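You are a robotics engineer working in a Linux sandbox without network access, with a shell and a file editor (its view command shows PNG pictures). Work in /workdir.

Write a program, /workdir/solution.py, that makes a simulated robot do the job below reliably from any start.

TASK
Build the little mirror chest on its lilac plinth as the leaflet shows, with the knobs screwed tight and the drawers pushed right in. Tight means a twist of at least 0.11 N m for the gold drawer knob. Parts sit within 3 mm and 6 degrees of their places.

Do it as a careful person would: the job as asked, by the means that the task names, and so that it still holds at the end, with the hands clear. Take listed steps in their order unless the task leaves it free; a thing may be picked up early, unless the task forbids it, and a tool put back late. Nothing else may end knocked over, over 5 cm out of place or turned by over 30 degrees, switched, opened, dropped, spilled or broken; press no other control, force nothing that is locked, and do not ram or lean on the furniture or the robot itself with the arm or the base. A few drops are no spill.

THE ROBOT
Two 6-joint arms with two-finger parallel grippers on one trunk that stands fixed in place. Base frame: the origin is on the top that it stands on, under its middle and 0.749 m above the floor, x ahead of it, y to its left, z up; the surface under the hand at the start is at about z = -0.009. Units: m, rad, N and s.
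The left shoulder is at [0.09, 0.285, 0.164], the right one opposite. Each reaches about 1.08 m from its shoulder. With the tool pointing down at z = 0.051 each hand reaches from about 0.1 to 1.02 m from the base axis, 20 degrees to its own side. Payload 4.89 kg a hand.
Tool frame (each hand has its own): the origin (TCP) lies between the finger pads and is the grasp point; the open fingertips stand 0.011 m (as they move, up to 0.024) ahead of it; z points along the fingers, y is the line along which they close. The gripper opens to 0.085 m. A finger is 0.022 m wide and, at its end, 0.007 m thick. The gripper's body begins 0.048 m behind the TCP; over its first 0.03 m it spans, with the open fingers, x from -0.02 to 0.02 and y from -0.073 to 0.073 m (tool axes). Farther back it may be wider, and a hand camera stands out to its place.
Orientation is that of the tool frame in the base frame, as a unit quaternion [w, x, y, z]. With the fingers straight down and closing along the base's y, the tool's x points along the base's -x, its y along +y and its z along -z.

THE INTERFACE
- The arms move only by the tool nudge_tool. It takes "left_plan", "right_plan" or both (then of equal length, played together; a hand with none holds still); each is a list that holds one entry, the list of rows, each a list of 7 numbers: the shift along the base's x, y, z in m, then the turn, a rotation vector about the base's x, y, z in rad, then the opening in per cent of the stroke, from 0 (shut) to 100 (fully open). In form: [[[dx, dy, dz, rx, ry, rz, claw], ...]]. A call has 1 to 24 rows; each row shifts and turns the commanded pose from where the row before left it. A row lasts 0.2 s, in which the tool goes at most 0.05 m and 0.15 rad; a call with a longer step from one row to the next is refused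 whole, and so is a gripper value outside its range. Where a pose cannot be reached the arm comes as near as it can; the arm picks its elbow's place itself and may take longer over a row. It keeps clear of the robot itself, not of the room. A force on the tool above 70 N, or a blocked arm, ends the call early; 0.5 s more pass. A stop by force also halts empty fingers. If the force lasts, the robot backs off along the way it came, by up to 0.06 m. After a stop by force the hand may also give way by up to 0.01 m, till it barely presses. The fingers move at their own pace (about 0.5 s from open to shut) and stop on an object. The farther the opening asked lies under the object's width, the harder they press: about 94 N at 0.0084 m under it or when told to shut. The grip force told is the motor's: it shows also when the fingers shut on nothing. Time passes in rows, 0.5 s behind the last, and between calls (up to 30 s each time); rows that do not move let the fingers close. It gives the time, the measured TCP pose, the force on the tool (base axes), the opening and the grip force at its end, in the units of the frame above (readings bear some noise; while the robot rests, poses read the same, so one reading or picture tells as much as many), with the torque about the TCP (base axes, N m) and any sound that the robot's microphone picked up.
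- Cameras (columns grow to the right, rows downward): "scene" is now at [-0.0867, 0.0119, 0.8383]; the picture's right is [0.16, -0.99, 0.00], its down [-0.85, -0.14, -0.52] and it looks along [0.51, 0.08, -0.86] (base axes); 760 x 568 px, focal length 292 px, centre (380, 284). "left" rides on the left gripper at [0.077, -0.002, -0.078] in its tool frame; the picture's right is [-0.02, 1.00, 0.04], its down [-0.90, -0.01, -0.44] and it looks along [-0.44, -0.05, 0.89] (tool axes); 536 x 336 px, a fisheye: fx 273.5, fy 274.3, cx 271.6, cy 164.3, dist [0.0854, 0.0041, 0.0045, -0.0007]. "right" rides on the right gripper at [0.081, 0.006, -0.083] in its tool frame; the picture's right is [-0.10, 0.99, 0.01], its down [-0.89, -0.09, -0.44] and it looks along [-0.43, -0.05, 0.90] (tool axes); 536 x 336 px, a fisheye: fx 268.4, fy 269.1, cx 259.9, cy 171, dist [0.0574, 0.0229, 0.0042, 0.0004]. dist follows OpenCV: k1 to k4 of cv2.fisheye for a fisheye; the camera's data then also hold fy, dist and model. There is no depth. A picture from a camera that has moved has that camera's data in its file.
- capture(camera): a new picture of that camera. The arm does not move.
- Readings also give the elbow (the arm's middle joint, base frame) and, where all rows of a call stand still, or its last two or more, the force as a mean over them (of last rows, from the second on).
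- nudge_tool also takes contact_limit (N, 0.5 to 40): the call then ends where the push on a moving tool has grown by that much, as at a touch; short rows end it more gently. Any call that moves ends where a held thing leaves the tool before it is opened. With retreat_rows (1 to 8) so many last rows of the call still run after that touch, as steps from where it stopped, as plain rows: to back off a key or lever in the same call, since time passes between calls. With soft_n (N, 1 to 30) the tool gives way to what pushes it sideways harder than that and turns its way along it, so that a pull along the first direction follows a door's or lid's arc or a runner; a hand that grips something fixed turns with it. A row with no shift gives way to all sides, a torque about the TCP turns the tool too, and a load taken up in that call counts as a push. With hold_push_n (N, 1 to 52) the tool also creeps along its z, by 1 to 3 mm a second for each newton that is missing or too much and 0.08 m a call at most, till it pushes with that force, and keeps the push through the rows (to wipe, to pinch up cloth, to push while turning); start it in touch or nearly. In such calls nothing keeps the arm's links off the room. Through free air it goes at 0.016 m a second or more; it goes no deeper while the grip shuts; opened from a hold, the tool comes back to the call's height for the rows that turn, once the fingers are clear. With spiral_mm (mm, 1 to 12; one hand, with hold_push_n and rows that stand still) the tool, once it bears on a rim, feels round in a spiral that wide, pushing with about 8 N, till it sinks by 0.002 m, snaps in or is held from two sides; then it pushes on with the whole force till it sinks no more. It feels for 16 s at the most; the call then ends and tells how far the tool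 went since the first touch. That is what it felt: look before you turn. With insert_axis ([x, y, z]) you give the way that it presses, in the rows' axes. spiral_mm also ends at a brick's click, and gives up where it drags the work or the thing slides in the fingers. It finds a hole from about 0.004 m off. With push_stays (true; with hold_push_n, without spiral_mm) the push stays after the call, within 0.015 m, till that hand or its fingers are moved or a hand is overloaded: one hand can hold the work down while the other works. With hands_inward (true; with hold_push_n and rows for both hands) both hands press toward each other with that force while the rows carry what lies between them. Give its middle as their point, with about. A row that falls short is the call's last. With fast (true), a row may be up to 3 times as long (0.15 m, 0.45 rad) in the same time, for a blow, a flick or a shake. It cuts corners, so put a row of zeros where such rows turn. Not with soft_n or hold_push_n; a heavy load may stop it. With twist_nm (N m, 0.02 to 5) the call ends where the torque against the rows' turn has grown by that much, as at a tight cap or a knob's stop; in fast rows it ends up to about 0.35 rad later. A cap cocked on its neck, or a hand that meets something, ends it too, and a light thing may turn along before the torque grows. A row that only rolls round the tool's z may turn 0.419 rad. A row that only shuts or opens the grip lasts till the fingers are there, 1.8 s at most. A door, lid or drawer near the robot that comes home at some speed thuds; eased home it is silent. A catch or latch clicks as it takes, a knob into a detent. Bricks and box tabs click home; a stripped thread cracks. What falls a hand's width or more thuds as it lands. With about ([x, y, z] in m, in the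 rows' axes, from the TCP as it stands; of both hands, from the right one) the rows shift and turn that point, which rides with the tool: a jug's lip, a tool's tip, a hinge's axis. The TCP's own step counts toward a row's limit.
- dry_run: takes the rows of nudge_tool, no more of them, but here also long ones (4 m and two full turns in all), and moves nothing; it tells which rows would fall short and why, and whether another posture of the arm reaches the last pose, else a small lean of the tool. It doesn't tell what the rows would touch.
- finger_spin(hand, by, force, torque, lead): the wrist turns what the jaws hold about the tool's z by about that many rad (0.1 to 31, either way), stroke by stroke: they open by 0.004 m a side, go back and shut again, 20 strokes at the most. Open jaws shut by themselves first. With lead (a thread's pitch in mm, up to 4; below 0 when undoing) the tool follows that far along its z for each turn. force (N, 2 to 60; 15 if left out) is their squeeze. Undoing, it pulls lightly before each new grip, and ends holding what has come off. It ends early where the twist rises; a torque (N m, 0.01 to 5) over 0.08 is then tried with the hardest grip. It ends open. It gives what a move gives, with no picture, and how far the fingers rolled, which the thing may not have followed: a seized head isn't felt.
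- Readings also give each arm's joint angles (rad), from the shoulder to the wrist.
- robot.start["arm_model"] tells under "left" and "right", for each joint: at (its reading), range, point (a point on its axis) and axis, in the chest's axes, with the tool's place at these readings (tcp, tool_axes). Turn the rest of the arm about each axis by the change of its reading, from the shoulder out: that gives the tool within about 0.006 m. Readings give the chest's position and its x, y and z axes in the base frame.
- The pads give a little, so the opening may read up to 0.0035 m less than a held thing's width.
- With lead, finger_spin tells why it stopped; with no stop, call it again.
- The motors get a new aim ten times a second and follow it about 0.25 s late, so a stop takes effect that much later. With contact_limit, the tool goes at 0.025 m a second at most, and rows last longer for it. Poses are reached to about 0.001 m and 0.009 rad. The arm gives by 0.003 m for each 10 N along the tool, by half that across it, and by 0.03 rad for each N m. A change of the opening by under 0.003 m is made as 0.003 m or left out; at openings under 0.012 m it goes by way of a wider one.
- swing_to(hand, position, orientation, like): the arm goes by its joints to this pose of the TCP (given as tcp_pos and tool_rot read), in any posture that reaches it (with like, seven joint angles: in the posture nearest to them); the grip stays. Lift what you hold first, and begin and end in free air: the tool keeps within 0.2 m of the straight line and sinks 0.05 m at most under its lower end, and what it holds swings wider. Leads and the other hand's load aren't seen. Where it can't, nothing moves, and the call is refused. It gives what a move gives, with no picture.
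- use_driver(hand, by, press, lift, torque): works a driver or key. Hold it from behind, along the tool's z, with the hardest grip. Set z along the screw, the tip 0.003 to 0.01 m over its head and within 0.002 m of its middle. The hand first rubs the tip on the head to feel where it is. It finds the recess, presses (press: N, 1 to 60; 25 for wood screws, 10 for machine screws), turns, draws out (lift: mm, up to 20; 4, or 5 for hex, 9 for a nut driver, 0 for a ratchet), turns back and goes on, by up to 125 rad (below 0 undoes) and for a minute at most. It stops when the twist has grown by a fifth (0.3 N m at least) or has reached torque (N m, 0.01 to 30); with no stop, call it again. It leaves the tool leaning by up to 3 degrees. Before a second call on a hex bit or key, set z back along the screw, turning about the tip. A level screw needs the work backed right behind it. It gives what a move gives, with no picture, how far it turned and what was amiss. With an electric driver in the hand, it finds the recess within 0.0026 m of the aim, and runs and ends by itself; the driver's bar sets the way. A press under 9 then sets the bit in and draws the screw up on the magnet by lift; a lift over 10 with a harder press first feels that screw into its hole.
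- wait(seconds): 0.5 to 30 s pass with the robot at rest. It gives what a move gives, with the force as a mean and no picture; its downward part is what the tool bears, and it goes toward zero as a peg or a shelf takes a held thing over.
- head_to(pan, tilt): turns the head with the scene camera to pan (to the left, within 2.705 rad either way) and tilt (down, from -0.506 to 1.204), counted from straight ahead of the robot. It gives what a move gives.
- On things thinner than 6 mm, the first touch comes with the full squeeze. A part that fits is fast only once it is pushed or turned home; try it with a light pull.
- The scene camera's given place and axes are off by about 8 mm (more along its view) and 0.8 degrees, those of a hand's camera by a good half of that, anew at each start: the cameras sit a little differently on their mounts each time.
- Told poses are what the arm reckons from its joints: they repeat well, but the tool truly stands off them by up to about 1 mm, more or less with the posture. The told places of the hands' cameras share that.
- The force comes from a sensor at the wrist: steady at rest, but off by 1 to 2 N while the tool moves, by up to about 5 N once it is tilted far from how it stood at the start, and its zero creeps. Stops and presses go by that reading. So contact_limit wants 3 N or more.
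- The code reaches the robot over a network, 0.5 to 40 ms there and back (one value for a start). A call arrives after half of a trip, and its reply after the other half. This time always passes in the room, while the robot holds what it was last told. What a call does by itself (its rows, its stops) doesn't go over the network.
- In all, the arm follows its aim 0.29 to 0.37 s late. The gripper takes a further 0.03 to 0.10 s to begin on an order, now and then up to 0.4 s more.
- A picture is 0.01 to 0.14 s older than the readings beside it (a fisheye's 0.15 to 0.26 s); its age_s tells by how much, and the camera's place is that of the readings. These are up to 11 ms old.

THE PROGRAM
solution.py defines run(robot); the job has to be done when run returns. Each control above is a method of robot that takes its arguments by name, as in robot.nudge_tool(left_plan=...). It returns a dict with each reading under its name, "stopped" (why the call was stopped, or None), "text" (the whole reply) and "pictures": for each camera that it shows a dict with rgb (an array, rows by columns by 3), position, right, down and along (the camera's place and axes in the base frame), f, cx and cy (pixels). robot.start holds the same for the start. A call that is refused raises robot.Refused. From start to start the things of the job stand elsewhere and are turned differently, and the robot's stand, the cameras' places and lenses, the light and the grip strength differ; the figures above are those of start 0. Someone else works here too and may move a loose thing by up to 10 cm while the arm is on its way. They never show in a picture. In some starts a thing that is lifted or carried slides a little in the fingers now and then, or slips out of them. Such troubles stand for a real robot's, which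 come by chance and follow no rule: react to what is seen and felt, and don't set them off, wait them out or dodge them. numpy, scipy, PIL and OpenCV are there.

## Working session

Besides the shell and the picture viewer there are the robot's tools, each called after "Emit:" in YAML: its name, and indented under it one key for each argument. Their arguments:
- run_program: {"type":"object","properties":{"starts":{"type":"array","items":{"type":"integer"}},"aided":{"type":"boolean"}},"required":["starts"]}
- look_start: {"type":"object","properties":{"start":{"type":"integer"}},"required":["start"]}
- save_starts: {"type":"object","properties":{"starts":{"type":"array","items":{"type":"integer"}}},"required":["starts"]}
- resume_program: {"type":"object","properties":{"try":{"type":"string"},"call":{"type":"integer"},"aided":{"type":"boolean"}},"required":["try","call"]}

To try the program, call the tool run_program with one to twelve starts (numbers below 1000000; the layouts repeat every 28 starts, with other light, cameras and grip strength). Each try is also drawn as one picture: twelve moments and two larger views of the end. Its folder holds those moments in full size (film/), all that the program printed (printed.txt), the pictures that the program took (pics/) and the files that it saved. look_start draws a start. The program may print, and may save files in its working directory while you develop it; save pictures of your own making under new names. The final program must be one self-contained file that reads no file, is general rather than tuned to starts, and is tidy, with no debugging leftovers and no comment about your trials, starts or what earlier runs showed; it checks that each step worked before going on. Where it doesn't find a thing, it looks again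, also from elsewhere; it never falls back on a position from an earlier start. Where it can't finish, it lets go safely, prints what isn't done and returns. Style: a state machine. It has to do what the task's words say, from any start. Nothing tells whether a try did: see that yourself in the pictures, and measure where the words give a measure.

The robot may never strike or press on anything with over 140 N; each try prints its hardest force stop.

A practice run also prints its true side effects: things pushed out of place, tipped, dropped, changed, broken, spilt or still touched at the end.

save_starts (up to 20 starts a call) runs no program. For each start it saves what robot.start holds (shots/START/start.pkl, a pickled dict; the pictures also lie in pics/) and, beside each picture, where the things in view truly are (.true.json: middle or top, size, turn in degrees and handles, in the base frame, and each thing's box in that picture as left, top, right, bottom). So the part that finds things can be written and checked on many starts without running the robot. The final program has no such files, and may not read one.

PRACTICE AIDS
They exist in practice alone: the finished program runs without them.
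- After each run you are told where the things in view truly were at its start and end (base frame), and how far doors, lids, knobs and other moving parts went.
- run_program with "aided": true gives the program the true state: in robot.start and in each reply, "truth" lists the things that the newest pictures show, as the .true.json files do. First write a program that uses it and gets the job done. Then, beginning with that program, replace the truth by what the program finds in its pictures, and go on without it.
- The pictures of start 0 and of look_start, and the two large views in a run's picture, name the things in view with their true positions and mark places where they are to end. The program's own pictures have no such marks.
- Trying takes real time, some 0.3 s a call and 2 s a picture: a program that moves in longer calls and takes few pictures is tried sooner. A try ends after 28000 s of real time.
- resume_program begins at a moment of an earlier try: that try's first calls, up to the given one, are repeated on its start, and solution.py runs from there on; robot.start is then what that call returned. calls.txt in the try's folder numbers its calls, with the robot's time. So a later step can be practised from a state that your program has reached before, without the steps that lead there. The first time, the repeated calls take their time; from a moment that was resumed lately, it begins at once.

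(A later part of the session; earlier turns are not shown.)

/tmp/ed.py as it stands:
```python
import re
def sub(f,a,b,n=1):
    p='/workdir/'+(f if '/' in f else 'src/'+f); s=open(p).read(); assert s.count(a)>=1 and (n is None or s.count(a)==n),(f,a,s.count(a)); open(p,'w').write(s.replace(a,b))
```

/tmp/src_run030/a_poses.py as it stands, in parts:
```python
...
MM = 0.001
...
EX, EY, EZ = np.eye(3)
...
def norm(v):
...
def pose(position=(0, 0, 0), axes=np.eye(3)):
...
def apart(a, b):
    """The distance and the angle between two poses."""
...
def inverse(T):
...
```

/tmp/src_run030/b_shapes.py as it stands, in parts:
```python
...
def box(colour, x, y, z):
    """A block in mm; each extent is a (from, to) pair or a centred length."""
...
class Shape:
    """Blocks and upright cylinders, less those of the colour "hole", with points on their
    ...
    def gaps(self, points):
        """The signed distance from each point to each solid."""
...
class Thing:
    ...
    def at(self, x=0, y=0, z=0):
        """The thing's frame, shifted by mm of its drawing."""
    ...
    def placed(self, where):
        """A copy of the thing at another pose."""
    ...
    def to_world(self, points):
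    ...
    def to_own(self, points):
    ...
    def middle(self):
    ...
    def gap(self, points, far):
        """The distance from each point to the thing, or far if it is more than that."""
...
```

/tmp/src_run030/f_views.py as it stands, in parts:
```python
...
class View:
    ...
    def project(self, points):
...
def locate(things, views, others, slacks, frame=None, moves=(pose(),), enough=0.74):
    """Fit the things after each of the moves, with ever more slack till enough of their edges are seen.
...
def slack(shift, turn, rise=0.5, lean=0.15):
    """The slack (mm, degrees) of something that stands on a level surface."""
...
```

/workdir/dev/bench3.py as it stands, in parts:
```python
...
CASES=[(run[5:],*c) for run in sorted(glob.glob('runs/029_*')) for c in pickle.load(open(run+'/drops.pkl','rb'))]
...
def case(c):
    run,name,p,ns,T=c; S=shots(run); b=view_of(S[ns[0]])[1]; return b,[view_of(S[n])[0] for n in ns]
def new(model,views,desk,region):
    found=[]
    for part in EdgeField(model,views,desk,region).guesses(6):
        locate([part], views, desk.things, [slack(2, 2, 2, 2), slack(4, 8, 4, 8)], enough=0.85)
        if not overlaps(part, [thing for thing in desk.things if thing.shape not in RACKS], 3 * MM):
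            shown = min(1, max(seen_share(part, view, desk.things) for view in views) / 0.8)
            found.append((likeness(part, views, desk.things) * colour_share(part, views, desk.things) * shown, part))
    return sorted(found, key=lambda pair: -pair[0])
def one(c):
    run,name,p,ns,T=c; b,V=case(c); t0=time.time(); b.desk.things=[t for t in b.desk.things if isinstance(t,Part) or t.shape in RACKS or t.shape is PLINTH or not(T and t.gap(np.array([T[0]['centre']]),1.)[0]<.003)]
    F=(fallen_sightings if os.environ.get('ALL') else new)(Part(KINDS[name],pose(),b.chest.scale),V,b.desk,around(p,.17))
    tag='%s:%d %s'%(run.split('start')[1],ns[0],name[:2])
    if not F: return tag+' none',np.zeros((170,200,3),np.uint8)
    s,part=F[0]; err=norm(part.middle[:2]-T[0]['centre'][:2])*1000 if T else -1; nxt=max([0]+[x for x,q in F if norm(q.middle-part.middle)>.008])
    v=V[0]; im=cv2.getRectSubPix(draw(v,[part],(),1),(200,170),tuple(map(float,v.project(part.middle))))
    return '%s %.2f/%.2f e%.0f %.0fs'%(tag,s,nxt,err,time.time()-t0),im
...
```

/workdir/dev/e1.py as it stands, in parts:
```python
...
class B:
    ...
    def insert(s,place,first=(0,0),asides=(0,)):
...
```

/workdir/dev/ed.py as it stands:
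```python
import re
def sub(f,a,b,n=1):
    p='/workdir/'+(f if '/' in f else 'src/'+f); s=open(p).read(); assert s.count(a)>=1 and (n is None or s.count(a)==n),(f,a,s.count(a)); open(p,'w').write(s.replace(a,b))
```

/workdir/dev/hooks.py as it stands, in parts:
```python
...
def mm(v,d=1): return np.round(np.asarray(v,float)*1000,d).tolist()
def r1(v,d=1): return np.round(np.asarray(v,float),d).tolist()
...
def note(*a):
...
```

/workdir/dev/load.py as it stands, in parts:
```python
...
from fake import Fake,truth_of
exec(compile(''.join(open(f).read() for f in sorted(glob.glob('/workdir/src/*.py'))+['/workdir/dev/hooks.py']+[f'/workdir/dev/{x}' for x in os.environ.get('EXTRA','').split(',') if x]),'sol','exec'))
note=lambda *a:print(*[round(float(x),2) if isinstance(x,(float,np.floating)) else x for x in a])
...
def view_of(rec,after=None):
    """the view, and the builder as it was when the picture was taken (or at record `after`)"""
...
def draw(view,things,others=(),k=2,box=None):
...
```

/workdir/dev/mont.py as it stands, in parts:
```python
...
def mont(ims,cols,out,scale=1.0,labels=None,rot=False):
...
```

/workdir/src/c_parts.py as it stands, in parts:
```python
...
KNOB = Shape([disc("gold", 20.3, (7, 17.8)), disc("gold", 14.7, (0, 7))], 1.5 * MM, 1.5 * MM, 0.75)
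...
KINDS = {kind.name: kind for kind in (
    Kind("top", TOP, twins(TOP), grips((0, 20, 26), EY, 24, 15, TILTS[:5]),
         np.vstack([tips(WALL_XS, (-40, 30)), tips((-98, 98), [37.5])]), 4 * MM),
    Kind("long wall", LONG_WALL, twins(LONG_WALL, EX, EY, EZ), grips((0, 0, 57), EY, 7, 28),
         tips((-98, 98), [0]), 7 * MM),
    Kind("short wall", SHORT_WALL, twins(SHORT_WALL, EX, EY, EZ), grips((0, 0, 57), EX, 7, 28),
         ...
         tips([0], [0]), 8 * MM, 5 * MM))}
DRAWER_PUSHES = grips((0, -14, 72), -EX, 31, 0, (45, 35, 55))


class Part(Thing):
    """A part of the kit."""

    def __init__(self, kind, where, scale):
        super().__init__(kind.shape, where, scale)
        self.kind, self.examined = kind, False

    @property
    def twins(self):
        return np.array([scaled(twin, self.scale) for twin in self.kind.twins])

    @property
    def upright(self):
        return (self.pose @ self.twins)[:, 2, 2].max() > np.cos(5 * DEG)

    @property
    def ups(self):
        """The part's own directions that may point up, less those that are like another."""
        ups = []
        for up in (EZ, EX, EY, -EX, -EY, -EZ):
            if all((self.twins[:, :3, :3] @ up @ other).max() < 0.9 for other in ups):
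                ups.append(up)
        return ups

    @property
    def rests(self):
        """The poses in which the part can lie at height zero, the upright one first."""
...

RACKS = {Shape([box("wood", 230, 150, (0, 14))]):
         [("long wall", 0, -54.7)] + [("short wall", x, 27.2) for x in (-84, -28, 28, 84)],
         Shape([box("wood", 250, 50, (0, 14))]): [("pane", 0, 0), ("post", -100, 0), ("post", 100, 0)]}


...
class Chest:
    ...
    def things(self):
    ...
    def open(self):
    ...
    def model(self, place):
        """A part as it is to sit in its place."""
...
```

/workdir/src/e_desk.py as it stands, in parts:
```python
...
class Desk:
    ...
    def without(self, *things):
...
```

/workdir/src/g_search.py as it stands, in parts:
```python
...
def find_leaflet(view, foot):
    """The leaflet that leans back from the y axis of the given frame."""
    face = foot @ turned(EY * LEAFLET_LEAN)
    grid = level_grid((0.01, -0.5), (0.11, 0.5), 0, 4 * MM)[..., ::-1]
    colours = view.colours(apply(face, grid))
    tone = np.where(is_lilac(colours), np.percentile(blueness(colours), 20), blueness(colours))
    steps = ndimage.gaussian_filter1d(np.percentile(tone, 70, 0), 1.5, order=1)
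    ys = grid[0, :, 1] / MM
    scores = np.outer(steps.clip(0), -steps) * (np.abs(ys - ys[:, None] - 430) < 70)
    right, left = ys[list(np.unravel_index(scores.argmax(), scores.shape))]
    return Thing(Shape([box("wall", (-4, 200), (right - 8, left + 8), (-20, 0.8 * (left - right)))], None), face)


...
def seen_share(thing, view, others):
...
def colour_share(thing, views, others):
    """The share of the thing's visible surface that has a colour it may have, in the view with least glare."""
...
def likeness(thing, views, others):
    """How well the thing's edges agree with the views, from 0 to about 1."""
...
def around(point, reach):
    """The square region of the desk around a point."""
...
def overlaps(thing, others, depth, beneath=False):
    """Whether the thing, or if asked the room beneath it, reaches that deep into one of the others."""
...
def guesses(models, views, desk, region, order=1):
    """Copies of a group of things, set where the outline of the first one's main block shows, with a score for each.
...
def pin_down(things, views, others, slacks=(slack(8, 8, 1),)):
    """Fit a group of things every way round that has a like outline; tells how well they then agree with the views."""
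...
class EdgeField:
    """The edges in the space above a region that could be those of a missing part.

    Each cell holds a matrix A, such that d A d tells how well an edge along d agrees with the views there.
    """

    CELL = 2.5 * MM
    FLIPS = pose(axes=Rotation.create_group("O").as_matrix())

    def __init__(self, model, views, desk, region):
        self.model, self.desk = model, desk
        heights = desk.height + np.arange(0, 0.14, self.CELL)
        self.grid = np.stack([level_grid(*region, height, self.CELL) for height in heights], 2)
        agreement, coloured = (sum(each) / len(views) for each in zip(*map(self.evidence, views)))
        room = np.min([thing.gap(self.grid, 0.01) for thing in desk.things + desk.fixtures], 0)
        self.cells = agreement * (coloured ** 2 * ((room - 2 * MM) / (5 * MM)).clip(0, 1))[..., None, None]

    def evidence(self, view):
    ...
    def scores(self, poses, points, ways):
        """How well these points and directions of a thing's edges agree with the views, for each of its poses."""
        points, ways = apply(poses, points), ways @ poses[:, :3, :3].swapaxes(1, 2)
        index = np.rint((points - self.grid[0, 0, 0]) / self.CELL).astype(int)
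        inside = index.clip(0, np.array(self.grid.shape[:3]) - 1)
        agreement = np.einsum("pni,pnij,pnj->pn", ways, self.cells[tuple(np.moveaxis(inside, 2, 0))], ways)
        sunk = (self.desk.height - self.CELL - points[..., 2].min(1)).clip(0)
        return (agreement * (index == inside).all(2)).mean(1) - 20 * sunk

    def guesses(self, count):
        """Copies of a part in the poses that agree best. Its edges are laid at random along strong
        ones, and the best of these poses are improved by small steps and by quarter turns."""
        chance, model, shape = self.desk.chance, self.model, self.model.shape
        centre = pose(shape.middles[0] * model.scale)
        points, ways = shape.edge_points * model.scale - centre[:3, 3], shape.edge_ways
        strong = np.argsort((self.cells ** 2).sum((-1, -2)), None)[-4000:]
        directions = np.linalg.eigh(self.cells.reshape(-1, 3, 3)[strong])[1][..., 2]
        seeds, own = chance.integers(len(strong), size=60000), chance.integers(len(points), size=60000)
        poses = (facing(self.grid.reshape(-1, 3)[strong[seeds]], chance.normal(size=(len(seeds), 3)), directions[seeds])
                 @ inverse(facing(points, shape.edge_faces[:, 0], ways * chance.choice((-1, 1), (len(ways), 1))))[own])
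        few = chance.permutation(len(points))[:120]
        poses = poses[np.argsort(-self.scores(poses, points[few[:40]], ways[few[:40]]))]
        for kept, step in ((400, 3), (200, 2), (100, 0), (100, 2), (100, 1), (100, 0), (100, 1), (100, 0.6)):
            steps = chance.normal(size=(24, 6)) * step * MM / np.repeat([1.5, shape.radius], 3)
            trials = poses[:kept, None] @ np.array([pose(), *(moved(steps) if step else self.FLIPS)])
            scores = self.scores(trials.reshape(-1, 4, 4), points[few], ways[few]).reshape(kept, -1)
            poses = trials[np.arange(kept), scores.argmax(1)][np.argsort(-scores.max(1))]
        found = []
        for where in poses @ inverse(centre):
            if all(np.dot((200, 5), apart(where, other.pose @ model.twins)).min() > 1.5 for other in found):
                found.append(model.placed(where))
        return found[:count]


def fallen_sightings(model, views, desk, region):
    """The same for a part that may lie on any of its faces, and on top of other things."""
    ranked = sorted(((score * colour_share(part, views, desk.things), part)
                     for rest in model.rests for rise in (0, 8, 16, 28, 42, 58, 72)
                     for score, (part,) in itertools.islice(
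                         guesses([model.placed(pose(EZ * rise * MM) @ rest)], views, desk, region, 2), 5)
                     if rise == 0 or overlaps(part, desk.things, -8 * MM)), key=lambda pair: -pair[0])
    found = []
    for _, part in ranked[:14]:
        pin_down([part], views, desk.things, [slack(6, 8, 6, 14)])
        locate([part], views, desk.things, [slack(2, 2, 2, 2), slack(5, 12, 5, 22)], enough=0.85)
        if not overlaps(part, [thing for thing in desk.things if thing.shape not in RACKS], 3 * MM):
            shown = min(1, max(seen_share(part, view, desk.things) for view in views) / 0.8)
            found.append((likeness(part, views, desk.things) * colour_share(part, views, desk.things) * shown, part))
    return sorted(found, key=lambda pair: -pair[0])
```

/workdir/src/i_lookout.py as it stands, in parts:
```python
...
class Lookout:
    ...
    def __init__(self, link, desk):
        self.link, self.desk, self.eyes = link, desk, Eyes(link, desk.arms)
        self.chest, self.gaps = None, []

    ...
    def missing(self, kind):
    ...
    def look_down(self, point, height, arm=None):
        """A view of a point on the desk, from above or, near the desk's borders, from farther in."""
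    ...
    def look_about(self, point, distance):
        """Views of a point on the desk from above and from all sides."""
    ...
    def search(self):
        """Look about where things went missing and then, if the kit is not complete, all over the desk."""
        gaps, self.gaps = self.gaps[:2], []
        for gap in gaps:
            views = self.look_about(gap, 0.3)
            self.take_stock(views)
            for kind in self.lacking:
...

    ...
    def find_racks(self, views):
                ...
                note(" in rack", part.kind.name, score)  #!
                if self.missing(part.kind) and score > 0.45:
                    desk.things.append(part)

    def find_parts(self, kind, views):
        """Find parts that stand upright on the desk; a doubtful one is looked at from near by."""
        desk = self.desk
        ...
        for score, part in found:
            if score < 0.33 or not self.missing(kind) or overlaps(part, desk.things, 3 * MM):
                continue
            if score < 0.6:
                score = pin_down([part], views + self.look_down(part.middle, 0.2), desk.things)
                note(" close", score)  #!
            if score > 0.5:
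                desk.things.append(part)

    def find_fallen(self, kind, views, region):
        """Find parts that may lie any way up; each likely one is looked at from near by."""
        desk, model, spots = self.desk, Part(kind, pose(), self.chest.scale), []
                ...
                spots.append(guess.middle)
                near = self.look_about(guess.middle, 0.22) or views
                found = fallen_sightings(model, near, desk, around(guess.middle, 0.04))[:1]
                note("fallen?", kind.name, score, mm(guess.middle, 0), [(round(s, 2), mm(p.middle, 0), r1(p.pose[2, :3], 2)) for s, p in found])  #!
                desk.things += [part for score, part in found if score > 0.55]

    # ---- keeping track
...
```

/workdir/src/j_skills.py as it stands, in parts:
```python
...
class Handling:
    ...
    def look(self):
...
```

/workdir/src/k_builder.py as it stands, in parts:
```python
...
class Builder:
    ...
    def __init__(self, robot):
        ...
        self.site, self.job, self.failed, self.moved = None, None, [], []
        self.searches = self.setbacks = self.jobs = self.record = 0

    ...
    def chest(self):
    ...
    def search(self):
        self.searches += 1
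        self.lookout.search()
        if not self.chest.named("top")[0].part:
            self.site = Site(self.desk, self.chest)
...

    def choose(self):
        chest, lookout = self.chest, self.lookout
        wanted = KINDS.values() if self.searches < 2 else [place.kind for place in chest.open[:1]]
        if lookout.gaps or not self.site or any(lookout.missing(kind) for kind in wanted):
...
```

View /workdir/my/v.png

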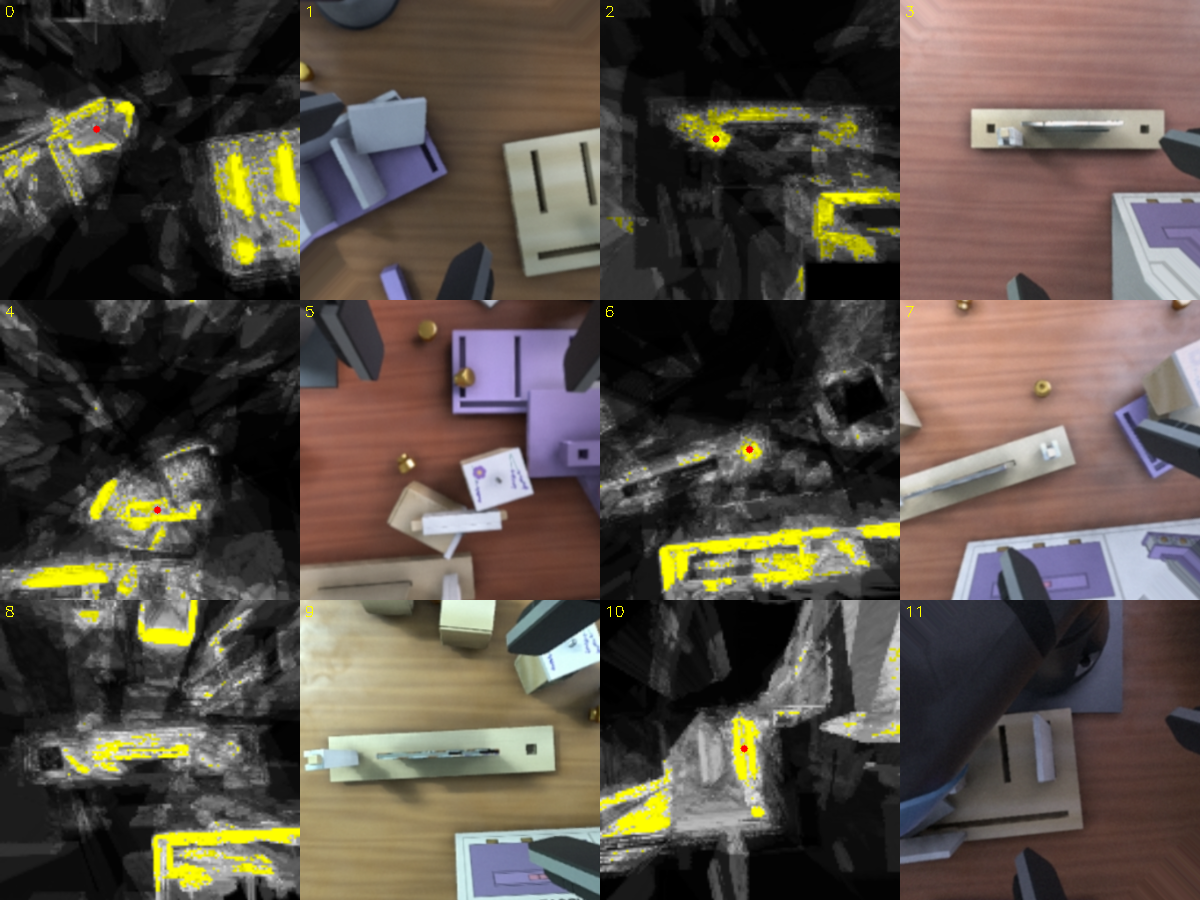

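```bash
cd /workdir; cat > /tmp/f4.py <<'E'
import sys; sys.path.insert(0,'/workdir/dev')
from bench3 import *
for key in sys.argv[1:]:
    c=[c for c in CASES if '%s:%d'%(c[0].split('start')[1],c[3][0])==key][0]; b,V=case(c); Lf=b.desk.fixtures.pop(4); F=EdgeField(Part(KINDS['post'],pose(),1.),V,b.desk,around(c[2]+[.06,0,0],.17))
    own=Lf.to_own(F.grid); e=(F.cells**2).sum((-1,-2))*(np.abs(own[...,0])<.035)*(own[...,1]>Lf.shape.low[1]-.04); out=[]
    for z in (-.02,.01,.04,.07,.1,.13):
        m=e*(own[...,2]>z)*(own[...,2]<z+.03); k=np.argsort(m,None)[-40:]; out.append((mm(np.median(own.reshape(-1,3)[k,0]),0),round(float(m.ravel()[k].mean()),1)))
    k=np.argsort(e,None)[-500:]; print(key,out,'side',mm(np.percentile(own.reshape(-1,3)[k,1],2)-Lf.shape.low[1],0))
E
python3 /tmp/f4.py 15:989 6:341 1:331 6:368 7:315 22:372 5:316
```

```text
15:989 [(-8.0, 1.5), (27.0, 1.5), (-5.0, 1.0), (-4.0, 1.0), (-3.0, 0.9), (-4.0, 0.5)] side 10.0
6:341 [(-7.0, 1.6), (-8.0, 1.5), (-7.0, 1.5), (-8.0, 1.6), (-9.0, 1.3), (-9.0, 0.4)] side 24.0
1:331 [(-10.0, 1.6), (-11.0, 1.5), (-11.0, 1.1), (-11.0, 1.4), (-10.0, 1.1), (-6.0, 0.5)] side 35.0
6:368 [(-6.0, 1.6), (-8.0, 1.5), (-9.0, 1.5), (-9.0, 1.5), (-9.0, 1.4), (-9.0, 1.0)] side 28.0
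7:315 [(5.0, 1.6), (3.0, 1.6), (3.0, 1.4), (3.0, 1.5), (-8.0, 1.0), (-30.0, 0.4)] side 46.0
22:372 [(-11.0, 1.6), (-15.0, 1.1), (-14.0, 0.9), (-23.0, 0.2), (-31.0, 0.0), (-2.0, 0.0)] side 18.0
5:316 [(-3.0, 1.7), (-6.0, 1.6), (-4.0, 1.3), (-5.0, 1.7), (-5.0, 1.1), (-3.0, 1.1)] side 71.0
```

```bash
cd /workdir; python3 - <<'E'
import sys,re; sys.path.insert(0,'dev')
from ed import sub
sub('g_search.py','box("wall", (-4, 200), (right - 8','box("wall", (-13, 200), (right - 8')
sub('c_parts.py','''RACKS = {Shape([box("wood", 230, 150, (0, 14))]):
         [("long wall", 0, -54.7)] + [("short wall", x, 27.2) for x in (-84, -28, 28, 84)],
         Shape([box("wood", 250, 50, (0, 14))]): [("pane", 0, 0), ("post", -100, 0), ("post", 100, 0)]}
''','''def rack_shape(length, width, parts):
    """A board with a slot for the foot of each part."""
    feet = [(x, y, *KINDS[name].shape.solids[-1].high[:2] / MM + 0.7) for name, x, y in parts]
    return Shape([box("wood", length, width, (0, 14))]
                 + [box("hole", (x - dx, x + dx), (y - dy, y + dy), (5, 14)) for x, y, dx, dy in feet])


RACKS = {rack_shape(*size, parts): parts for *size, parts in (
    (230, 150, [("long wall", 0, -54.7)] + [("short wall", x, 27.2) for x in (-84, -28, 28, 84)]),
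    (250, 50, [("pane", 0, 0), ("post", -100, 0), ("post", 100, 0)]))}
''')
sub('g_search.py','''        room = np.min([thing.gap(self.grid, 0.01) for thing in desk.things + desk.fixtures], 0)
        self.cells = agreement * (coloured ** 2 * ((room - 2 * MM) / (5 * MM)).clip(0, 1))[..., None, None]
''','''        self.cells = agreement * coloured[..., None, None] ** 2
        for thing in desk.things + desk.fixtures:
            self.blank(thing, 2 * MM if thing in desk.things else 8 * MM)

    def blank(self, thing, margin):
        self.cells *= ((thing.gap(self.grid, 0.02) - margin) / (5 * MM)).clip(0, 1)[..., None, None]
''')
sub('g_search.py','''        return found[:count]
''','''        self.blank(found[0], 6 * MM)
        return found[:count]
''')
sub('g_search.py','''by small steps and by quarter turns."""''','''by small steps and by quarter turns.
        The next call looks elsewhere."""''')
sub('dev/bench3.py','''    for part in EdgeField(model,views,desk,region).guesses(6):
''','''    field=EdgeField(model,views,desk,region)
    for part in (p for _ in range(3) if not any(s>.65 for s,_ in found) for p in field.guesses(5)):
''')
E
grep -n "overlaps(part, racks" src/*.py; cd dev; time python3 bench3.py dr pa po sh to
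```

```text
src/h_plans.py:148:        return [part for part in self.desk.without(*self.chest.things, *racks).things if not overlaps(part, racks, 4 * MM)]
1:218 dr 0.59/0.29 e115 14s; 22:224 dr 0.75/0.34 e78 7s; 22:284 dr 0.61/0.61 e238 13s; 5:224 dr 0.75/0.00 e1 7s; 5:280 dr 0.77/0.63 e-1 7s; 6:229 dr 0.65/0.00 e1 7s; 6:286 dr 0.63/0.34 e0 13s; 7:193 dr 0.66/0.00 e1 7s; 7:231 dr 0.70/0.29 e6 7s; 1:331 pa 0.68/0.57 e-1 6s; 22:372 pa 0.57/0.40 e1 11s; 6:368 pa 0.77/0.00 e1 6s; 7:315 pa 0.77/0.44 e1 6s; 1:302 po 0.80/0.26 e0 7s; 22:341 po 0.70/0.31 e0 6s; 5:316 po 0.62/0.49 e101 11s; 6:341 po 0.41/0.41 e136 11s; 7:287 po 0.86/0.41 e0 6s; 15:989 po 0.43/0.40 e169 11s; 1:132 sh 0.80/0.00 e0 6s; 1:161 sh 0.33/0.00 e129 11s; 22:135 sh 0.62/0.24 e0 10s; 22:162 sh 0.60/0.48 e68 10s; 5:140 sh 0.79/0.63 e0 6s; 5:167 sh 0.75/0.60 e1 6s; 6:139 sh 0.80/0.30 e0 6s; 6:171 sh 0.39/0.37 e19 11s; 7:139 sh 0.74/0.62 e0 11s; 18:241 sh 0.36/0.35 e86 11s; 1:189 to 0.31/0.16 e3 16s; 22:193 to 0.71/0.16 e0 8s; 5:194 to 0.78/0.58 e1 8s; 6:202 to 0.82/0.31 e1 8s; 7:166 to 0.89/0.48 e1 8s
real	2m34.573s
user	4m38.515s
sys	0m18.862s
```

```bash
cd /workdir; python3 - <<'E'
import sys,re; sys.path.insert(0,'dev')
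from ed import sub
sub('dev/bench3.py','b=view_of(S[ns[0]])[1]; return','b=view_of(S[ns[0]])[1]; L=b.desk.fixtures[4]; L.pose=L.at(-9); return')
E
cat > /tmp/f5.py <<'E'
import sys; sys.path.insert(0,'/workdir/dev')
from bench3 import *
ims=[]
for key in sys.argv[1:]:
    c=[c for c in CASES if '%s:%d'%(c[0].split('start')[1],c[3][0])==key][0]; b,V=case(c); d=b.desk; m=Part(KINDS[c[1]],pose(),b.chest.scale); T=np.array(c[4][0]['centre'])
    for reg in (around(c[2],.17),around(T,.06)):
        F=EdgeField(m,V,d,reg); best=(0,None)
        for r in range(3):
            C=F.cells.copy(); G=F.guesses(5); C,F.cells=F.cells,C; sc=F.scores(np.array([p.pose for p in G]),m.shape.edge_points*m.scale,m.shape.edge_ways); F.cells=C; o=[]
            for p,s in zip(G,sc):
                locate([p],V,d.things,[slack(2,2,2,2),slack(4,8,4,8)],enough=.85); l=likeness(p,V,d.things); o.append('%.2f e%.0f l%.2f%s'%(s,norm(p.middle-T)*1000,l,'X'*bool(overlaps(p,[t for t in d.things if t.shape not in RACKS],3*MM))))
                if l>best[0]: best=(l,p)
            print(key,' | '.join(o))
    ims+=[cv2.resize(cv2.getRectSubPix(draw(v,[best[1]],d.things,2),(300,300),tuple(map(float,2*v.project(T)))),(260,260)) for v in V[:5]]
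mont(ims,5,'my/v.png',1)
E
python3 /tmp/f5.py 18:241 15:989 6:341
```

```text
18:241 0.26 e1 l0.78X | 0.25 e1 l0.79X | 0.23 e1 l0.79X | 0.22 e1 l0.79X | 0.21 e3 l0.56X
18:241 0.12 e91 l0.37 | 0.13 e91 l0.35 | 0.12 e92 l0.34 | 0.11 e91 l0.36 | 0.11 e96 l0.31
18:241 0.12 e197 l0.33 | 0.12 e197 l0.24 | 0.11 e196 l0.27 | 0.10 e197 l0.32 | 0.10 e199 l0.16
18:241 0.25 e1 l0.79X | 0.26 e1 l0.77X | 0.20 e3 l0.56X | 0.24 e1 l0.77X | 0.20 e3 l0.56X
18:241 0.09 e28 l0.32X | 0.08 e49 l0.21 | 0.07 e34 l0.29X | 0.08 e32 l0.32X | 0.08 e29 l0.34X
18:241 0.08 e45 l0.22 | 0.08 e51 l0.21 | 0.08 e48 l0.20 | 0.07 e43 l0.17 | 0.06 e47 l0.19
15:989 0.14 e68 l0.28 | 0.14 e55 l0.31 | 0.15 e60 l0.30 | 0.13 e57 l0.28 | 0.14 e51 l0.29
15:989 0.07 e5 l0.38 | 0.07 e0 l0.62 | 0.08 e0 l0.59 | 0.08 e37 l0.22 | 0.08 e147 l0.26
15:989 0.08 e46 l0.31 | 0.08 e45 l0.26 | 0.08 e39 l0.28 | 0.08 e39 l0.27 | 0.08 e44 l0.26
15:989 0.10 e55 l0.29 | 0.10 e40 l0.22 | 0.09 e50 l0.31 | 0.10 e41 l0.31 | 0.09 e41 l0.25
15:989 0.11 e1 l0.77 | 0.08 e2 l0.54 | 0.08 e0 l0.59 | 0.07 e1 l0.46 | 0.08 e4 l0.48
15:989 0.08 e33 l0.23 | 0.08 e32 l0.26 | 0.07 e26 l0.25 | 0.07 e32 l0.19 | 0.08 e37 l0.19
6:341 0.19 e150 l0.44 | 0.18 e154 l0.46 | 0.17 e148 l0.44 | 0.17 e149 l0.40 | 0.17 e148 l0.46
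6:341 0.12 e146 l0.35 | 0.10 e139 l0.30 | 0.11 e161 l0.24 | 0.11 e157 l0.32 | 0.11 e144 l0.35
6:341 0.11 e158 l0.40 | 0.10 e155 l0.34 | 0.10 e162 l0.32 | 0.10 e151 l0.35 | 0.10 e140 l0.19
6:341 0.10 e1 l0.78 | 0.09 e1 l0.79 | 0.08 e1 l0.79 | 0.08 e3 l0.48 | 0.08 e3 l0.43
6:341 0.05 e30 l0.16 | 0.05 e53 l0.24 | 0.05 e55 l0.20 | 0.05 e48 l0.15 | 0.04 e59 l0.20
6:341 0.05 e60 l0.19 | 0.04 e59 l0.25 | 0.05 e45 l0.19 | 0.04 e44 l0.18 | 0.04 e47 l0.26
```

View /workdir/my/v.png

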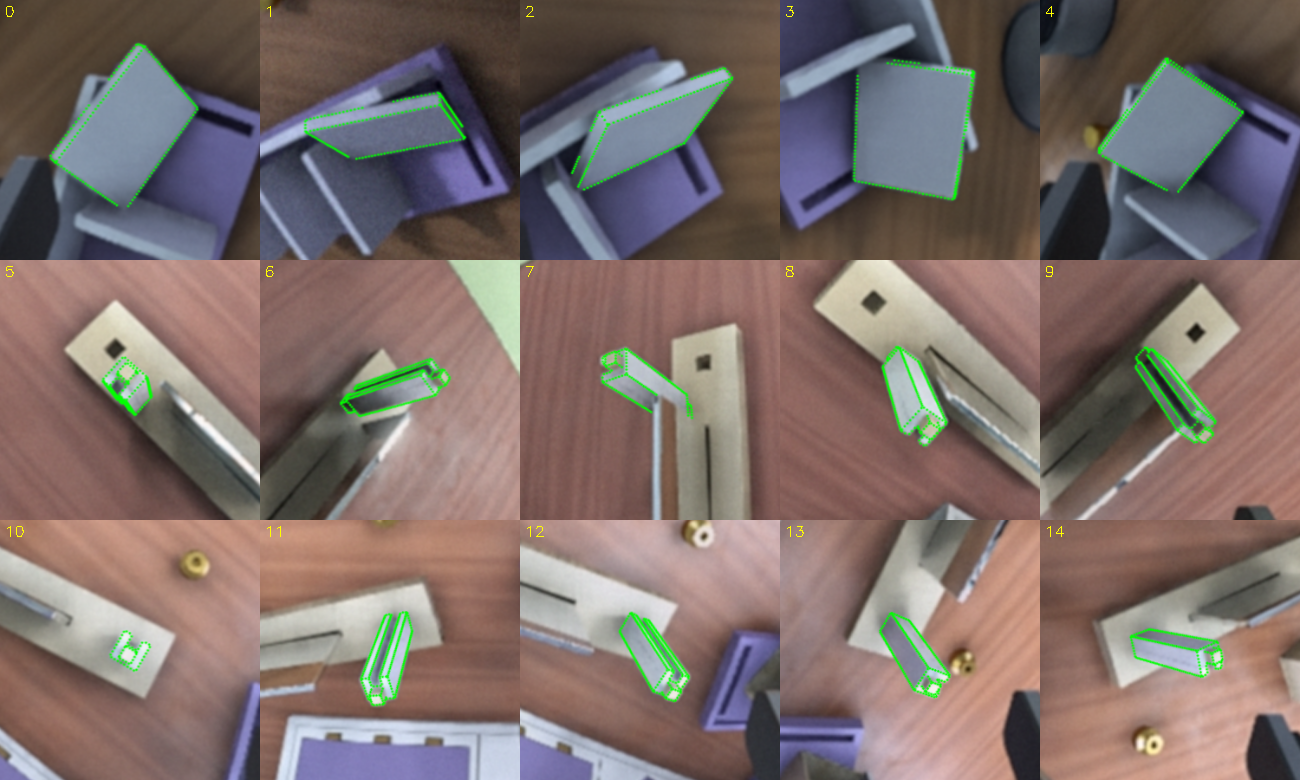

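```bash
cd /workdir; python3 - <<'E'
import sys,re; sys.path.insert(0,'dev')
from ed import sub
s=open('src/g_search.py').read(); a=s.index('def fallen_sightings(')
s=s[:a]+'''def tumbled_guesses(model, views, desk, region):
    """Copies of a part, any way up, where the views of a small region suggest one."""
    if model.shape is not KNOB and np.ptp(region, axis=0).max() < 0.4:
        field = EdgeField(model, views, desk, region)
        for _ in range(4):
            yield from field.guesses(4)


def resting_guesses(model, views, desk, region):
    """Copies of a part that lie on one of their faces, on the desk or on top of other things."""
    ranked = sorted(((score * colour_share(part, views, desk.things), part)
                     for rest in model.rests for rise in (0, 8, 16, 28, 42, 58, 72)
                     for score, (part,) in itertools.islice(
                         guesses([model.placed(pose(EZ * rise * MM) @ rest)], views, desk, region, 2), 5)
                     if rise == 0 or overlaps(part, desk.things, -8 * MM)), key=lambda pair: -pair[0])
    for _, part in ranked[:14]:
        pin_down([part], views, desk.things, [slack(6, 8, 6, 14)])
        yield part


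def rating(part, views, desk, moves=(pose(),)):
    """Fit a part that may lie any way up; tells how likely it then is to be there, from 0 to about 1."""
    locate([part], views, desk.things, [slack(2, 2, 2, 2), slack(5, 12, 5, 15)], moves=moves, enough=0.85)
    core = part.to_world(0.8 * part.shape.face_points + 0.2 * part.shape.middles[0])
    if np.any([thing.gap(core, 0.01) < 0 for thing in desk.without(part).things + desk.fixtures], 0).mean() > 0.15:
        return 0.0
    shown = min(1, max(seen_share(part, view, desk.things) for view in views) / 0.8)
    return likeness(part, views, desk.things) * colour_share(part, views, desk.things) * shown


def fallen_sightings(model, views, desk, region):
    """Some guesses where a part has fallen, fitted and rated; best first."""
    found = []
    for part in itertools.chain(*(source(model, views, desk, region) for source in (tumbled_guesses, resting_guesses))):
        found.append((rating(part, views, desk), part))
        if found[-1][0] > 0.72:
            break
    return sorted(found, key=lambda pair: -pair[0])
'''
open('src/g_search.py','w').write(s)
sub('g_search.py','''    FLIPS = pose(axes=Rotation.create_group("O").as_matrix())
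''','')
sub('g_search.py','self.FLIPS','QUARTER_TURNS')
sub('g_search.py','(agreement * (index == inside).all(2)).mean(1)','(agreement * (index == inside).all(2) / (1 - 0.65 * ways[..., 2] ** 2)).mean(1)')
sub('c_parts.py','''class Part(Thing):''','''QUARTER_TURNS = pose(axes=Rotation.create_group("O").as_matrix())


class Part(Thing):''')
sub('c_parts.py','''(45, 35, 55))


QUARTER''','''(45, 35, 55))
QUARTER''')
sub('c_parts.py','''    @property
    def upright(self):''','''    @property
    def look_alikes(self):
        """The moves that leave the part's main block about as it is, less those that are like another."""
        half, turns = self.shape.halves[0], [pose()]
        for turn in QUARTER_TURNS:
            if (np.abs(turn[:3, :3] @ half) < 1.35 * half).all() and all(apart(turn, other @ self.twins)[1].min() > 0.1 for other in turns):
                turns.append(turn)
        centre = self.at(*self.shape.middles[0] / MM)
        return centre @ turns @ inverse(centre)

    @property
    def upright(self):''')
sub('i_lookout.py','''                near = self.look_about(guess.middle, 0.22) or views
                found = fallen_sightings(model, near, desk, around(guess.middle, 0.04))[:1]
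                note("fallen?", kind.name, score, mm(guess.middle, 0), [(round(s, 2), mm(p.middle, 0), r1(p.pose[2, :3], 2)) for s, p in found])  #!
                desk.things += [part for score, part in found if score > 0.55]
''','''                self.confirm(guess)

    def confirm(self, guess):
        """Look at a likely part from all sides, and add it to the known things if it is there."""
        desk, views = self.desk, self.look_about(guess.middle, 0.22)
        found = [(rating(guess, views, desk), guess)]
        if found[0][0] < 0.7:
            found += fallen_sightings(guess, views, desk, around(guess.middle, guess.shape.radius + 0.03))
        part = max(found, key=lambda pair: pair[0])[1]
        score = rating(part, views, desk, part.look_alikes)
        note("confirm", part.kind.name, mm(guess.middle, 0), found[0][0], score, mm(part.middle, 0), r1(part.pose[2, :3], 2))  #!
        if score > 0.55:
            desk.things.append(part)
''')
sub('i_lookout.py','''                if self.missing(part.kind) and score > 0.45:
                    desk.things.append(part)
''','''                self.admit(part, score, 0.45)
''')
sub('i_lookout.py','''            if score < 0.33 or not self.missing(kind) or overlaps(part, desk.things, 3 * MM):
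                continue
            if score < 0.6:
                score = pin_down([part], views + self.look_down(part.middle, 0.2), desk.things)
                note(" close", score)  #!
            if score > 0.5:
                desk.things.append(part)
''','''            if not overlaps(part, desk.things, 3 * MM):
                self.admit(part, score, 0.33)

    def admit(self, part, score, least):
        """Add a sighted part to the known things: at once if it is plain in the first search, else after a closer look."""
        if self.missing(part.kind) and score > 0.6 and self.searches == 1:
            self.desk.things.append(part)
        elif self.missing(part.kind) and score > least:
            self.confirm(part)
''')
sub('i_lookout.py','''upright on the desk; a doubtful one is looked at from near by."""''','''upright on the desk."""''')
sub('i_lookout.py','''any way up; each likely one is looked at from near by."""''','''any way up."""''')
sub('i_lookout.py','self.chest, self.gaps = None, []','self.chest, self.gaps, self.searches = None, [], 0')
sub('i_lookout.py','''        gaps, self.gaps = self.gaps[:2], []
''','''        self.searches += 1
        gaps, self.gaps = self.gaps[:2], []
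''')
sub('k_builder.py','self.searches = self.setbacks','self.setbacks')
sub('k_builder.py','''        self.searches += 1
''','')
sub('k_builder.py','if self.searches < 2','if lookout.searches < 2')
sub('dev/hooks.py','''    return b
def mm''','''    for t in b.desk.things: t.__dict__.setdefault('examined',False)
    b.lookout.__dict__.setdefault('searches',2)
    return b
def mm''')
sub('dev/bench3.py',"(fallen_sightings if os.environ.get('ALL') else new)",'fallen_sightings')
sub('dev/bench3.py',"s,part=F[0]; err","s,part=F[0]; s=rating(part,V,b.desk,part.look_alikes); err")
E
cat dev/bench.py | head -40; cd dev; time python3 bench3.py
```

```text
"""first search of recorded runs against the truth"""
from load import *
import load,time
from multiprocessing import Pool
RUNS=[r[5:] for r in sorted(glob.glob('runs/02[45]_*'))]
def first_search(run):
    st=[s for s in records(rundir(run)+'/states.pkl') if s[1]=='SEARCH'][0]; b=unpack(st[2],None); R=[]
    for r in records(rundir(run)+'/shots.pkl'):
        if r[0]>st[0]: R.append(r)
        if len(R)==10: break
    return b,[view_of(r)[0] for r in R]
def true_parts(run):
    s=int(run.split('start')[1])%28; return [(n,np.array(t['centre']),t['yaw']) for t in truth_of(39 if s==11 else s) for k,n in TRUE.items() if k in t['name']]
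def one(run):
    b,V=first_search(run); L=b.lookout; L.look_down=lambda *a:[]; log=[]; load.note=lambda *a:log.append(a); t0=time.time()
    L.find_racks(V)
    for k in filter(L.missing,KINDS.values()): L.find_parts(k,V)
    T=true_parts(run); miss=[(n,mm(c[:2],0)) for n,c,_ in T if not any(p.kind.name==n and norm(p.middle[:2]-c[:2])<.008 for p in L.loose)]
    return '%s %.0fs miss %s %s\n    %s'%(run,time.time()-t0,miss,[k for k in KINDS if L.missing(KINDS[k])],' '.join('%s%s'%(a[1][:2],[s for s,_ in a[2]]) if a[0]=='found' else 'R%s'%[s for s,_ in a[1]] if a[0]=='racks' else '%.2f'%a[-1] for a in log))
if __name__=='__main__':
    for r in Pool(2).imap(one,sys.argv[1:] or RUNS): print(r)
1:218 dr 0.82/0.52 e115 40s; 22:224 dr 0.76/0.00 e78 12s; 22:284 dr 0.73/0.00 e238 12s; 5:224 dr 0.75/0.00 e1 12s; 5:280 dr 0.77/0.00 e-1 12s; 6:229 dr 0.66/0.49 e1 39s; 6:286 dr 0.76/0.51 e0 31s; 7:193 dr 0.67/0.64 e1 40s; 7:231 dr 0.76/0.43 e1 31s; 1:246 kn 0.58/0.38 e1 7s; 1:274 kn 0.71/0.35 e241 7s; 22:254 kn 0.40/0.37 e-1 8s; 22:314 kn 0.52/0.36 e1 8s; 5:253 kn 0.98/0.00 e-1 3s; 6:257 kn 0.90/0.00 e1 3s; 6:313 kn 0.86/0.00 e143 3s; 7:260 kn 0.71/0.37 e0 7s; 1:105 lo 0.80/0.00 e0 6s; 22:108 lo 0.91/0.00 e1 5s; 5:111 lo 0.82/0.00 e1 6s; 6:110 lo 0.79/0.00 e0 5s; 7:112 lo 0.83/0.00 e2 5s; 1:331 pa 0.65/0.64 e-1 27s; 22:372 pa 0.60/0.58 e1 27s; 6:368 pa 0.78/0.00 e1 6s; 7:315 pa 0.78/0.00 e1 5s; 1:302 po 0.80/0.00 e0 8s; 22:341 po 0.71/0.30 e0 38s; 5:316 po 0.70/0.45 e101 36s; 6:341 po 0.79/0.47 e0 39s; 7:287 po 0.86/0.00 e0 6s; 15:989 po 0.76/0.00 e0 7s; 1:359 ra 0.81/0.50 e0 7s; 5:349 ra 0.81/0.00 e1 6s; 6:398 ra 0.87/0.00 e1 6s; 7:342 ra 0.85/0.00 e1 6s; 1:132 sh 0.79/0.00 e0 5s; 1:161 sh 0.77/0.00 e1 6s; 22:135 sh 0.63/0.49 e0 27s; 22:162 sh 0.72/0.00 e0 6s; 5:140 sh 0.79/0.00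 e0 6s; 5:167 sh 0.75/0.00 e1 6s; 6:139 sh 0.80/0.00 e0 6s; 6:171 sh 0.72/0.00 e0 6s; 7:139 sh 0.74/0.00 e0 6s; 18:241 sh 0.78/0.00 e0 6s; 1:189 to 0.80/0.00 e1 8s; 22:193 to 0.71/0.21 e0 66s; 5:194 to 0.78/0.00 e1 8s; 6:202 to 0.82/0.00 e1 8s; 7:166 to 0.89/0.00 e1 7s
real	6m13.920s
user	11m6.676s
sys	0m27.390s
```

```bash
cd /workdir; python3 - <<'E'
import sys,re; sys.path.insert(0,'dev')
from ed import sub
sub('dev/bench.py',"'runs/02[45]_*'","'runs/030_*')+glob.glob('runs/025_*'")
sub('dev/bench.py',"L.look_down=lambda *a:[];","L.searches=1; L.confirm=lambda p:log.append(('C',p.kind.name,mm(p.middle[:2],0)));")
sub('dev/bench.py',"        if r[0]>st[0]: R.append(r)\n        if len(R)==10: break","        if r[0]>st[0]: R.append(r)\n        if len(R)==12: break")
sub('dev/bench.py',"""' '.join('%s%s'%(a[1][:2],[s for s,_ in a[2]]) if a[0]=='found' else 'R%s'%[s for s,_ in a[1]] if a[0]=='racks' else '%.2f'%a[-1] for a in log)""","""' '.join('%s%s'%(a[1][:2],','.join('%d'%(100*s) for s,_ in a[2] if s>.33)) if a[0]=='found' else 'R%d/%d'%tuple(100*s for s,_ in (a[1]+[(0,0)]*2)[:2]) if a[0]=='racks' else '?' if a[0]=='C' else '%d'%(100*a[-1]) for a in log)""")
sub('dev/bench.py',r"%s\n    %s'","%s %s'")
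E
cd dev; time python3 bench.py
```

```text
025_start0 17s miss [] [] R79/22 92 73 79 80 81 R65/18 80 76 71 to92 dr83,70,66 ra80,64,47,41 kn94,93,91,37
025_start1 17s miss [] [] R74/30 86 81 77 78 77 R80/11 79 83 82 to85 dr81,80,76 ra75,43 kn107,97,91
025_start12 16s miss [] [] R81/35 89 78 86 81 81 R67/5 72 70 71 to88 dr75,72,64,38,37 ra73,34 kn86,76,72,40
025_start2 17s miss [] [] R77/23 77 78 77 78 75 R76/30 80 88 75 to80 dr82,78,67,38,36 ra81,38,37 kn98,95,92,57,39
025_start22 18s miss [] [] R78/36 85 76 81 73 75 R69/36 67 63 72 to92 dr68,65,64 ra86,64 kn68,67,64
025_start3 16s miss [] [] R80/28 84 74 76 86 90 R66/32 75 73 81 to87 dr82,81,81,34 ra77,50 kn107,106,73,47,39
025_start39 16s miss [] [] R73/46 69 76 79 82 85 R71/34 85 68 84 to94 dr74,67,65,38,36 ra88 kn96,88,85,39
025_start41 18s miss [('post', [403.0, -171.0])] ['post'] R82/31 88 86 83 83 80 R61/27 76 57 ? 60 to82 dr71,67,63,37 ra79 po kn85,76,63,34
025_start5 16s miss [] [] R79/37 93 74 82 75 79 R69/39 77 66 78 to83 dr80,78,73 ra77,74 kn109,99,84
025_start6 16s miss [] [] R72/36 89 73 83 79 75 R62/7 70 79 69 to83 dr78,70,69 ra77,35 kn90,84,75
025_start7 15s miss [('drawer', [246.0, -166.0])] ['drawer'] R79/26 84 86 80 86 83 R65/19 63 75 69 to94 dr64,63,52,36 ? ? ra84,83,56,48 kn90,84,75,43,37,34
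025_start8 17s miss [] [] R76/40 83 85 83 79 81 R61/8 71 78 63 to88 dr67,67,60,46,37 ra91,63,63 kn87,81,70,54,50,39
030_start10 16s miss [] [] R85/37 82 89 74 90 91 R77/22 74 78 84 to86 dr85,81,75,39,35,35,34 ra82,62 kn112,109,104
030_start14 16s miss [] [] R78/14 88 70 76 86 77 R68/44 83 69 83 to81 dr78,78,72,39 ra71 kn104,93,88,49
030_start15 17s miss [] [] R74/36 81 69 76 76 69 R68/7 69 79 76 to65 dr75,73,72,38,36,34 ra73 kn88,85,81
030_start16 15s miss [] [] R79/41 91 77 80 82 83 R76/37 80 73 79 to91 dr78,75,69,48,45,36 ra74,34 kn100,100,86,56,49,37
030_start17 17s miss [] [] R84/30 89 79 80 83 82 R71/6 79 75 83 to86 dr81,77,75,36,34 ra82 kn94,92,87,52,43
030_start18 16s miss [] [] R73/7 86 69 69 70 73 R57/17 65 74 71 to86 dr71,67,66 ra69,68,62 kn93,77,69,34
030_start19 16s miss [('top', [477.0, 263.0])] ['top'] R71/25 82 81 73 69 72 R69/15 89 82 80 to51 ? dr81,81,79,44 ra67 kn103,99,98
030_start20 15s miss [] [] R78/43 90 74 71 86 82 R77/43 88 85 83 to84 dr83,80,76,41,36,35,35,34 ra88,52,51 kn112,110,98,51,46,46
030_start21 16s miss [('top', [469.0, 305.0])] ['top'] R80/21 91 66 82 82 78 R67/23 68 79 70 to49 ? dr77,74,61,39 ra77 kn99,92,87
030_start24 16s miss [] [] R83/33 88 83 91 88 89 R67/36 79 73 71 to88 dr75,73,70,38,37,35 ra65 kn92,79,74,36
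030_start50 16s miss [] [] R73/32 86 73 77 77 69 R81/7 83 86 75 to84 dr78,76,73,36 ra92,63 kn87,87,72,43,42,41,38
030_start9 17s miss [] [] R83/33 88 80 88 85 87 R56/5 72 67 77 to91 dr82,73,69,36 ra77,35 kn94,87,84
real	3m19.167s
user	6m26.852s
sys	0m3.579s
```

```bash
cd /workdir; for s in 9 18 14 24; do grep -m2 racks runs/030_start$s/log.txt | tail -1 | cut -c1-60; done; grep -h -E "load |part pane|pushed|TROUBLE|plan|set down" runs/030_start20/log.txt | awk '/plan Seating pane/{n++} n>=2' | cut -c1-130 | head -24
```

```text
  112 #89 racks [(0.56, [482.0, -223.0]), (0.06, [533.0, 317
  110 #88 racks [(0.57, [443.0, -249.0]), (0.18, [-96.0, -19
  112 #87 racks [(0.66, [404.0, -357.0]), (0.43, [408.0, -31
  116 #88 racks [(0.67, [365.0, -206.0]), (0.36, [370.0, -16
 2441 #1410 plan Seating pane left 3.34 tilt 0.0
 2449 #1414   part pane 0.68 139 0.76 [2.2, -4.6, -0.0, 0.0, -0.0, -0.6]
 2468 #1426   load 0.71 2 [1.9, -0.4, 0.7, -0.4, 0.5, -0.0]
 2475 #1433   load 0.78 2 [0.4, -0.3, -0.3, -0.3, -0.3, -0.1]
 2478 #1435   pushed [0.1, -0.1, 68.4, 0.1, -0.5, 0.2] [0.2, 0.1, 1.0]
 2481 #1437   pushed [0.2, -0.7, 68.2, 0.1, -0.3, 0.1] [0.2, 0.2, 1.9]
 2485 #1443   load 0.72 2 [-0.0, -0.3, -0.2, 0.1, -0.3, 0.1]
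 2491 #1447   pushed [0.2, -0.1, 68.1, -0.4, -0.0, 0.1] [0.1, 0.4, 1.1]
 2494 #1449   pushed [-0.6, -0.3, 67.8, -0.4, 0.4, 0.0] [0.4, 0.5, 1.3]
 2498 #1455   load 0.77 2 [0.2, -0.1, -0.0, -0.0, -0.1, 0.1]
 2503 #1458   pushed [-0.2, -0.7, 67.9, 0.5, 0.0, -0.1] [0.1, 0.3, 1.3]
 2505 #1460   pushed [-0.3, -1.2, 67.5, 0.4, 0.5, -0.1] [0.1, 0.4, 1.6]
 2510 #1466   load 0.75 2 [-0.2, 0.1, 0.1, -0.1, -0.1, 0.2]
 2517 #1471   pushed [1.0, 0.0, 67.9, 0.0, -0.4, 0.2] [0.2, 0.5, 0.8]
 2519 #1473   pushed [1.1, -0.4, 67.7, 0.1, -0.2, 0.3] [0.1, 0.5, 1.9]
 2524 #1479   load 0.74 2 [0.2, 0.1, -0.1, -0.1, -0.1, 0.2]
 2531 #1485   pushed [-1.1, -0.3, 74.0, 0.8, -0.1, 0.0] [0.1, 0.3, 1.5]
 2534 #1487   pushed [-1.0, -1.1, 73.8, 0.4, 0.2, -0.1] [0.4, 0.4, 1.8]
 2538 #1493   load 0.76 2 [0.2, 0.1, 0.0, 0.1, -0.1, 0.2]
 2545 #1498   pushed [1.8, 0.5, 67.0, -0.1, 0.5, -0.3] [0.0, 0.3, 0.5]
 2547 #1500   pushed [2.0, -0.1, 66.8, -0.2, 0.6, -0.3] [0.3, 0.3, 1.8]
 2552 #1506   load 0.76 2 [-0.2, -0.1, 0.1, 0.0, 0.0, -0.0]
 2559 #1512   pushed [-1.7, -0.7, 73.8, 0.1, 0.1, -0.2] [0.6, 0.5, 0.7]
 2562 #1514   pushed [-1.8, -1.1, 73.5, 0.1, 0.5, -0.2] [0.4, -0.1, 2.0]
```

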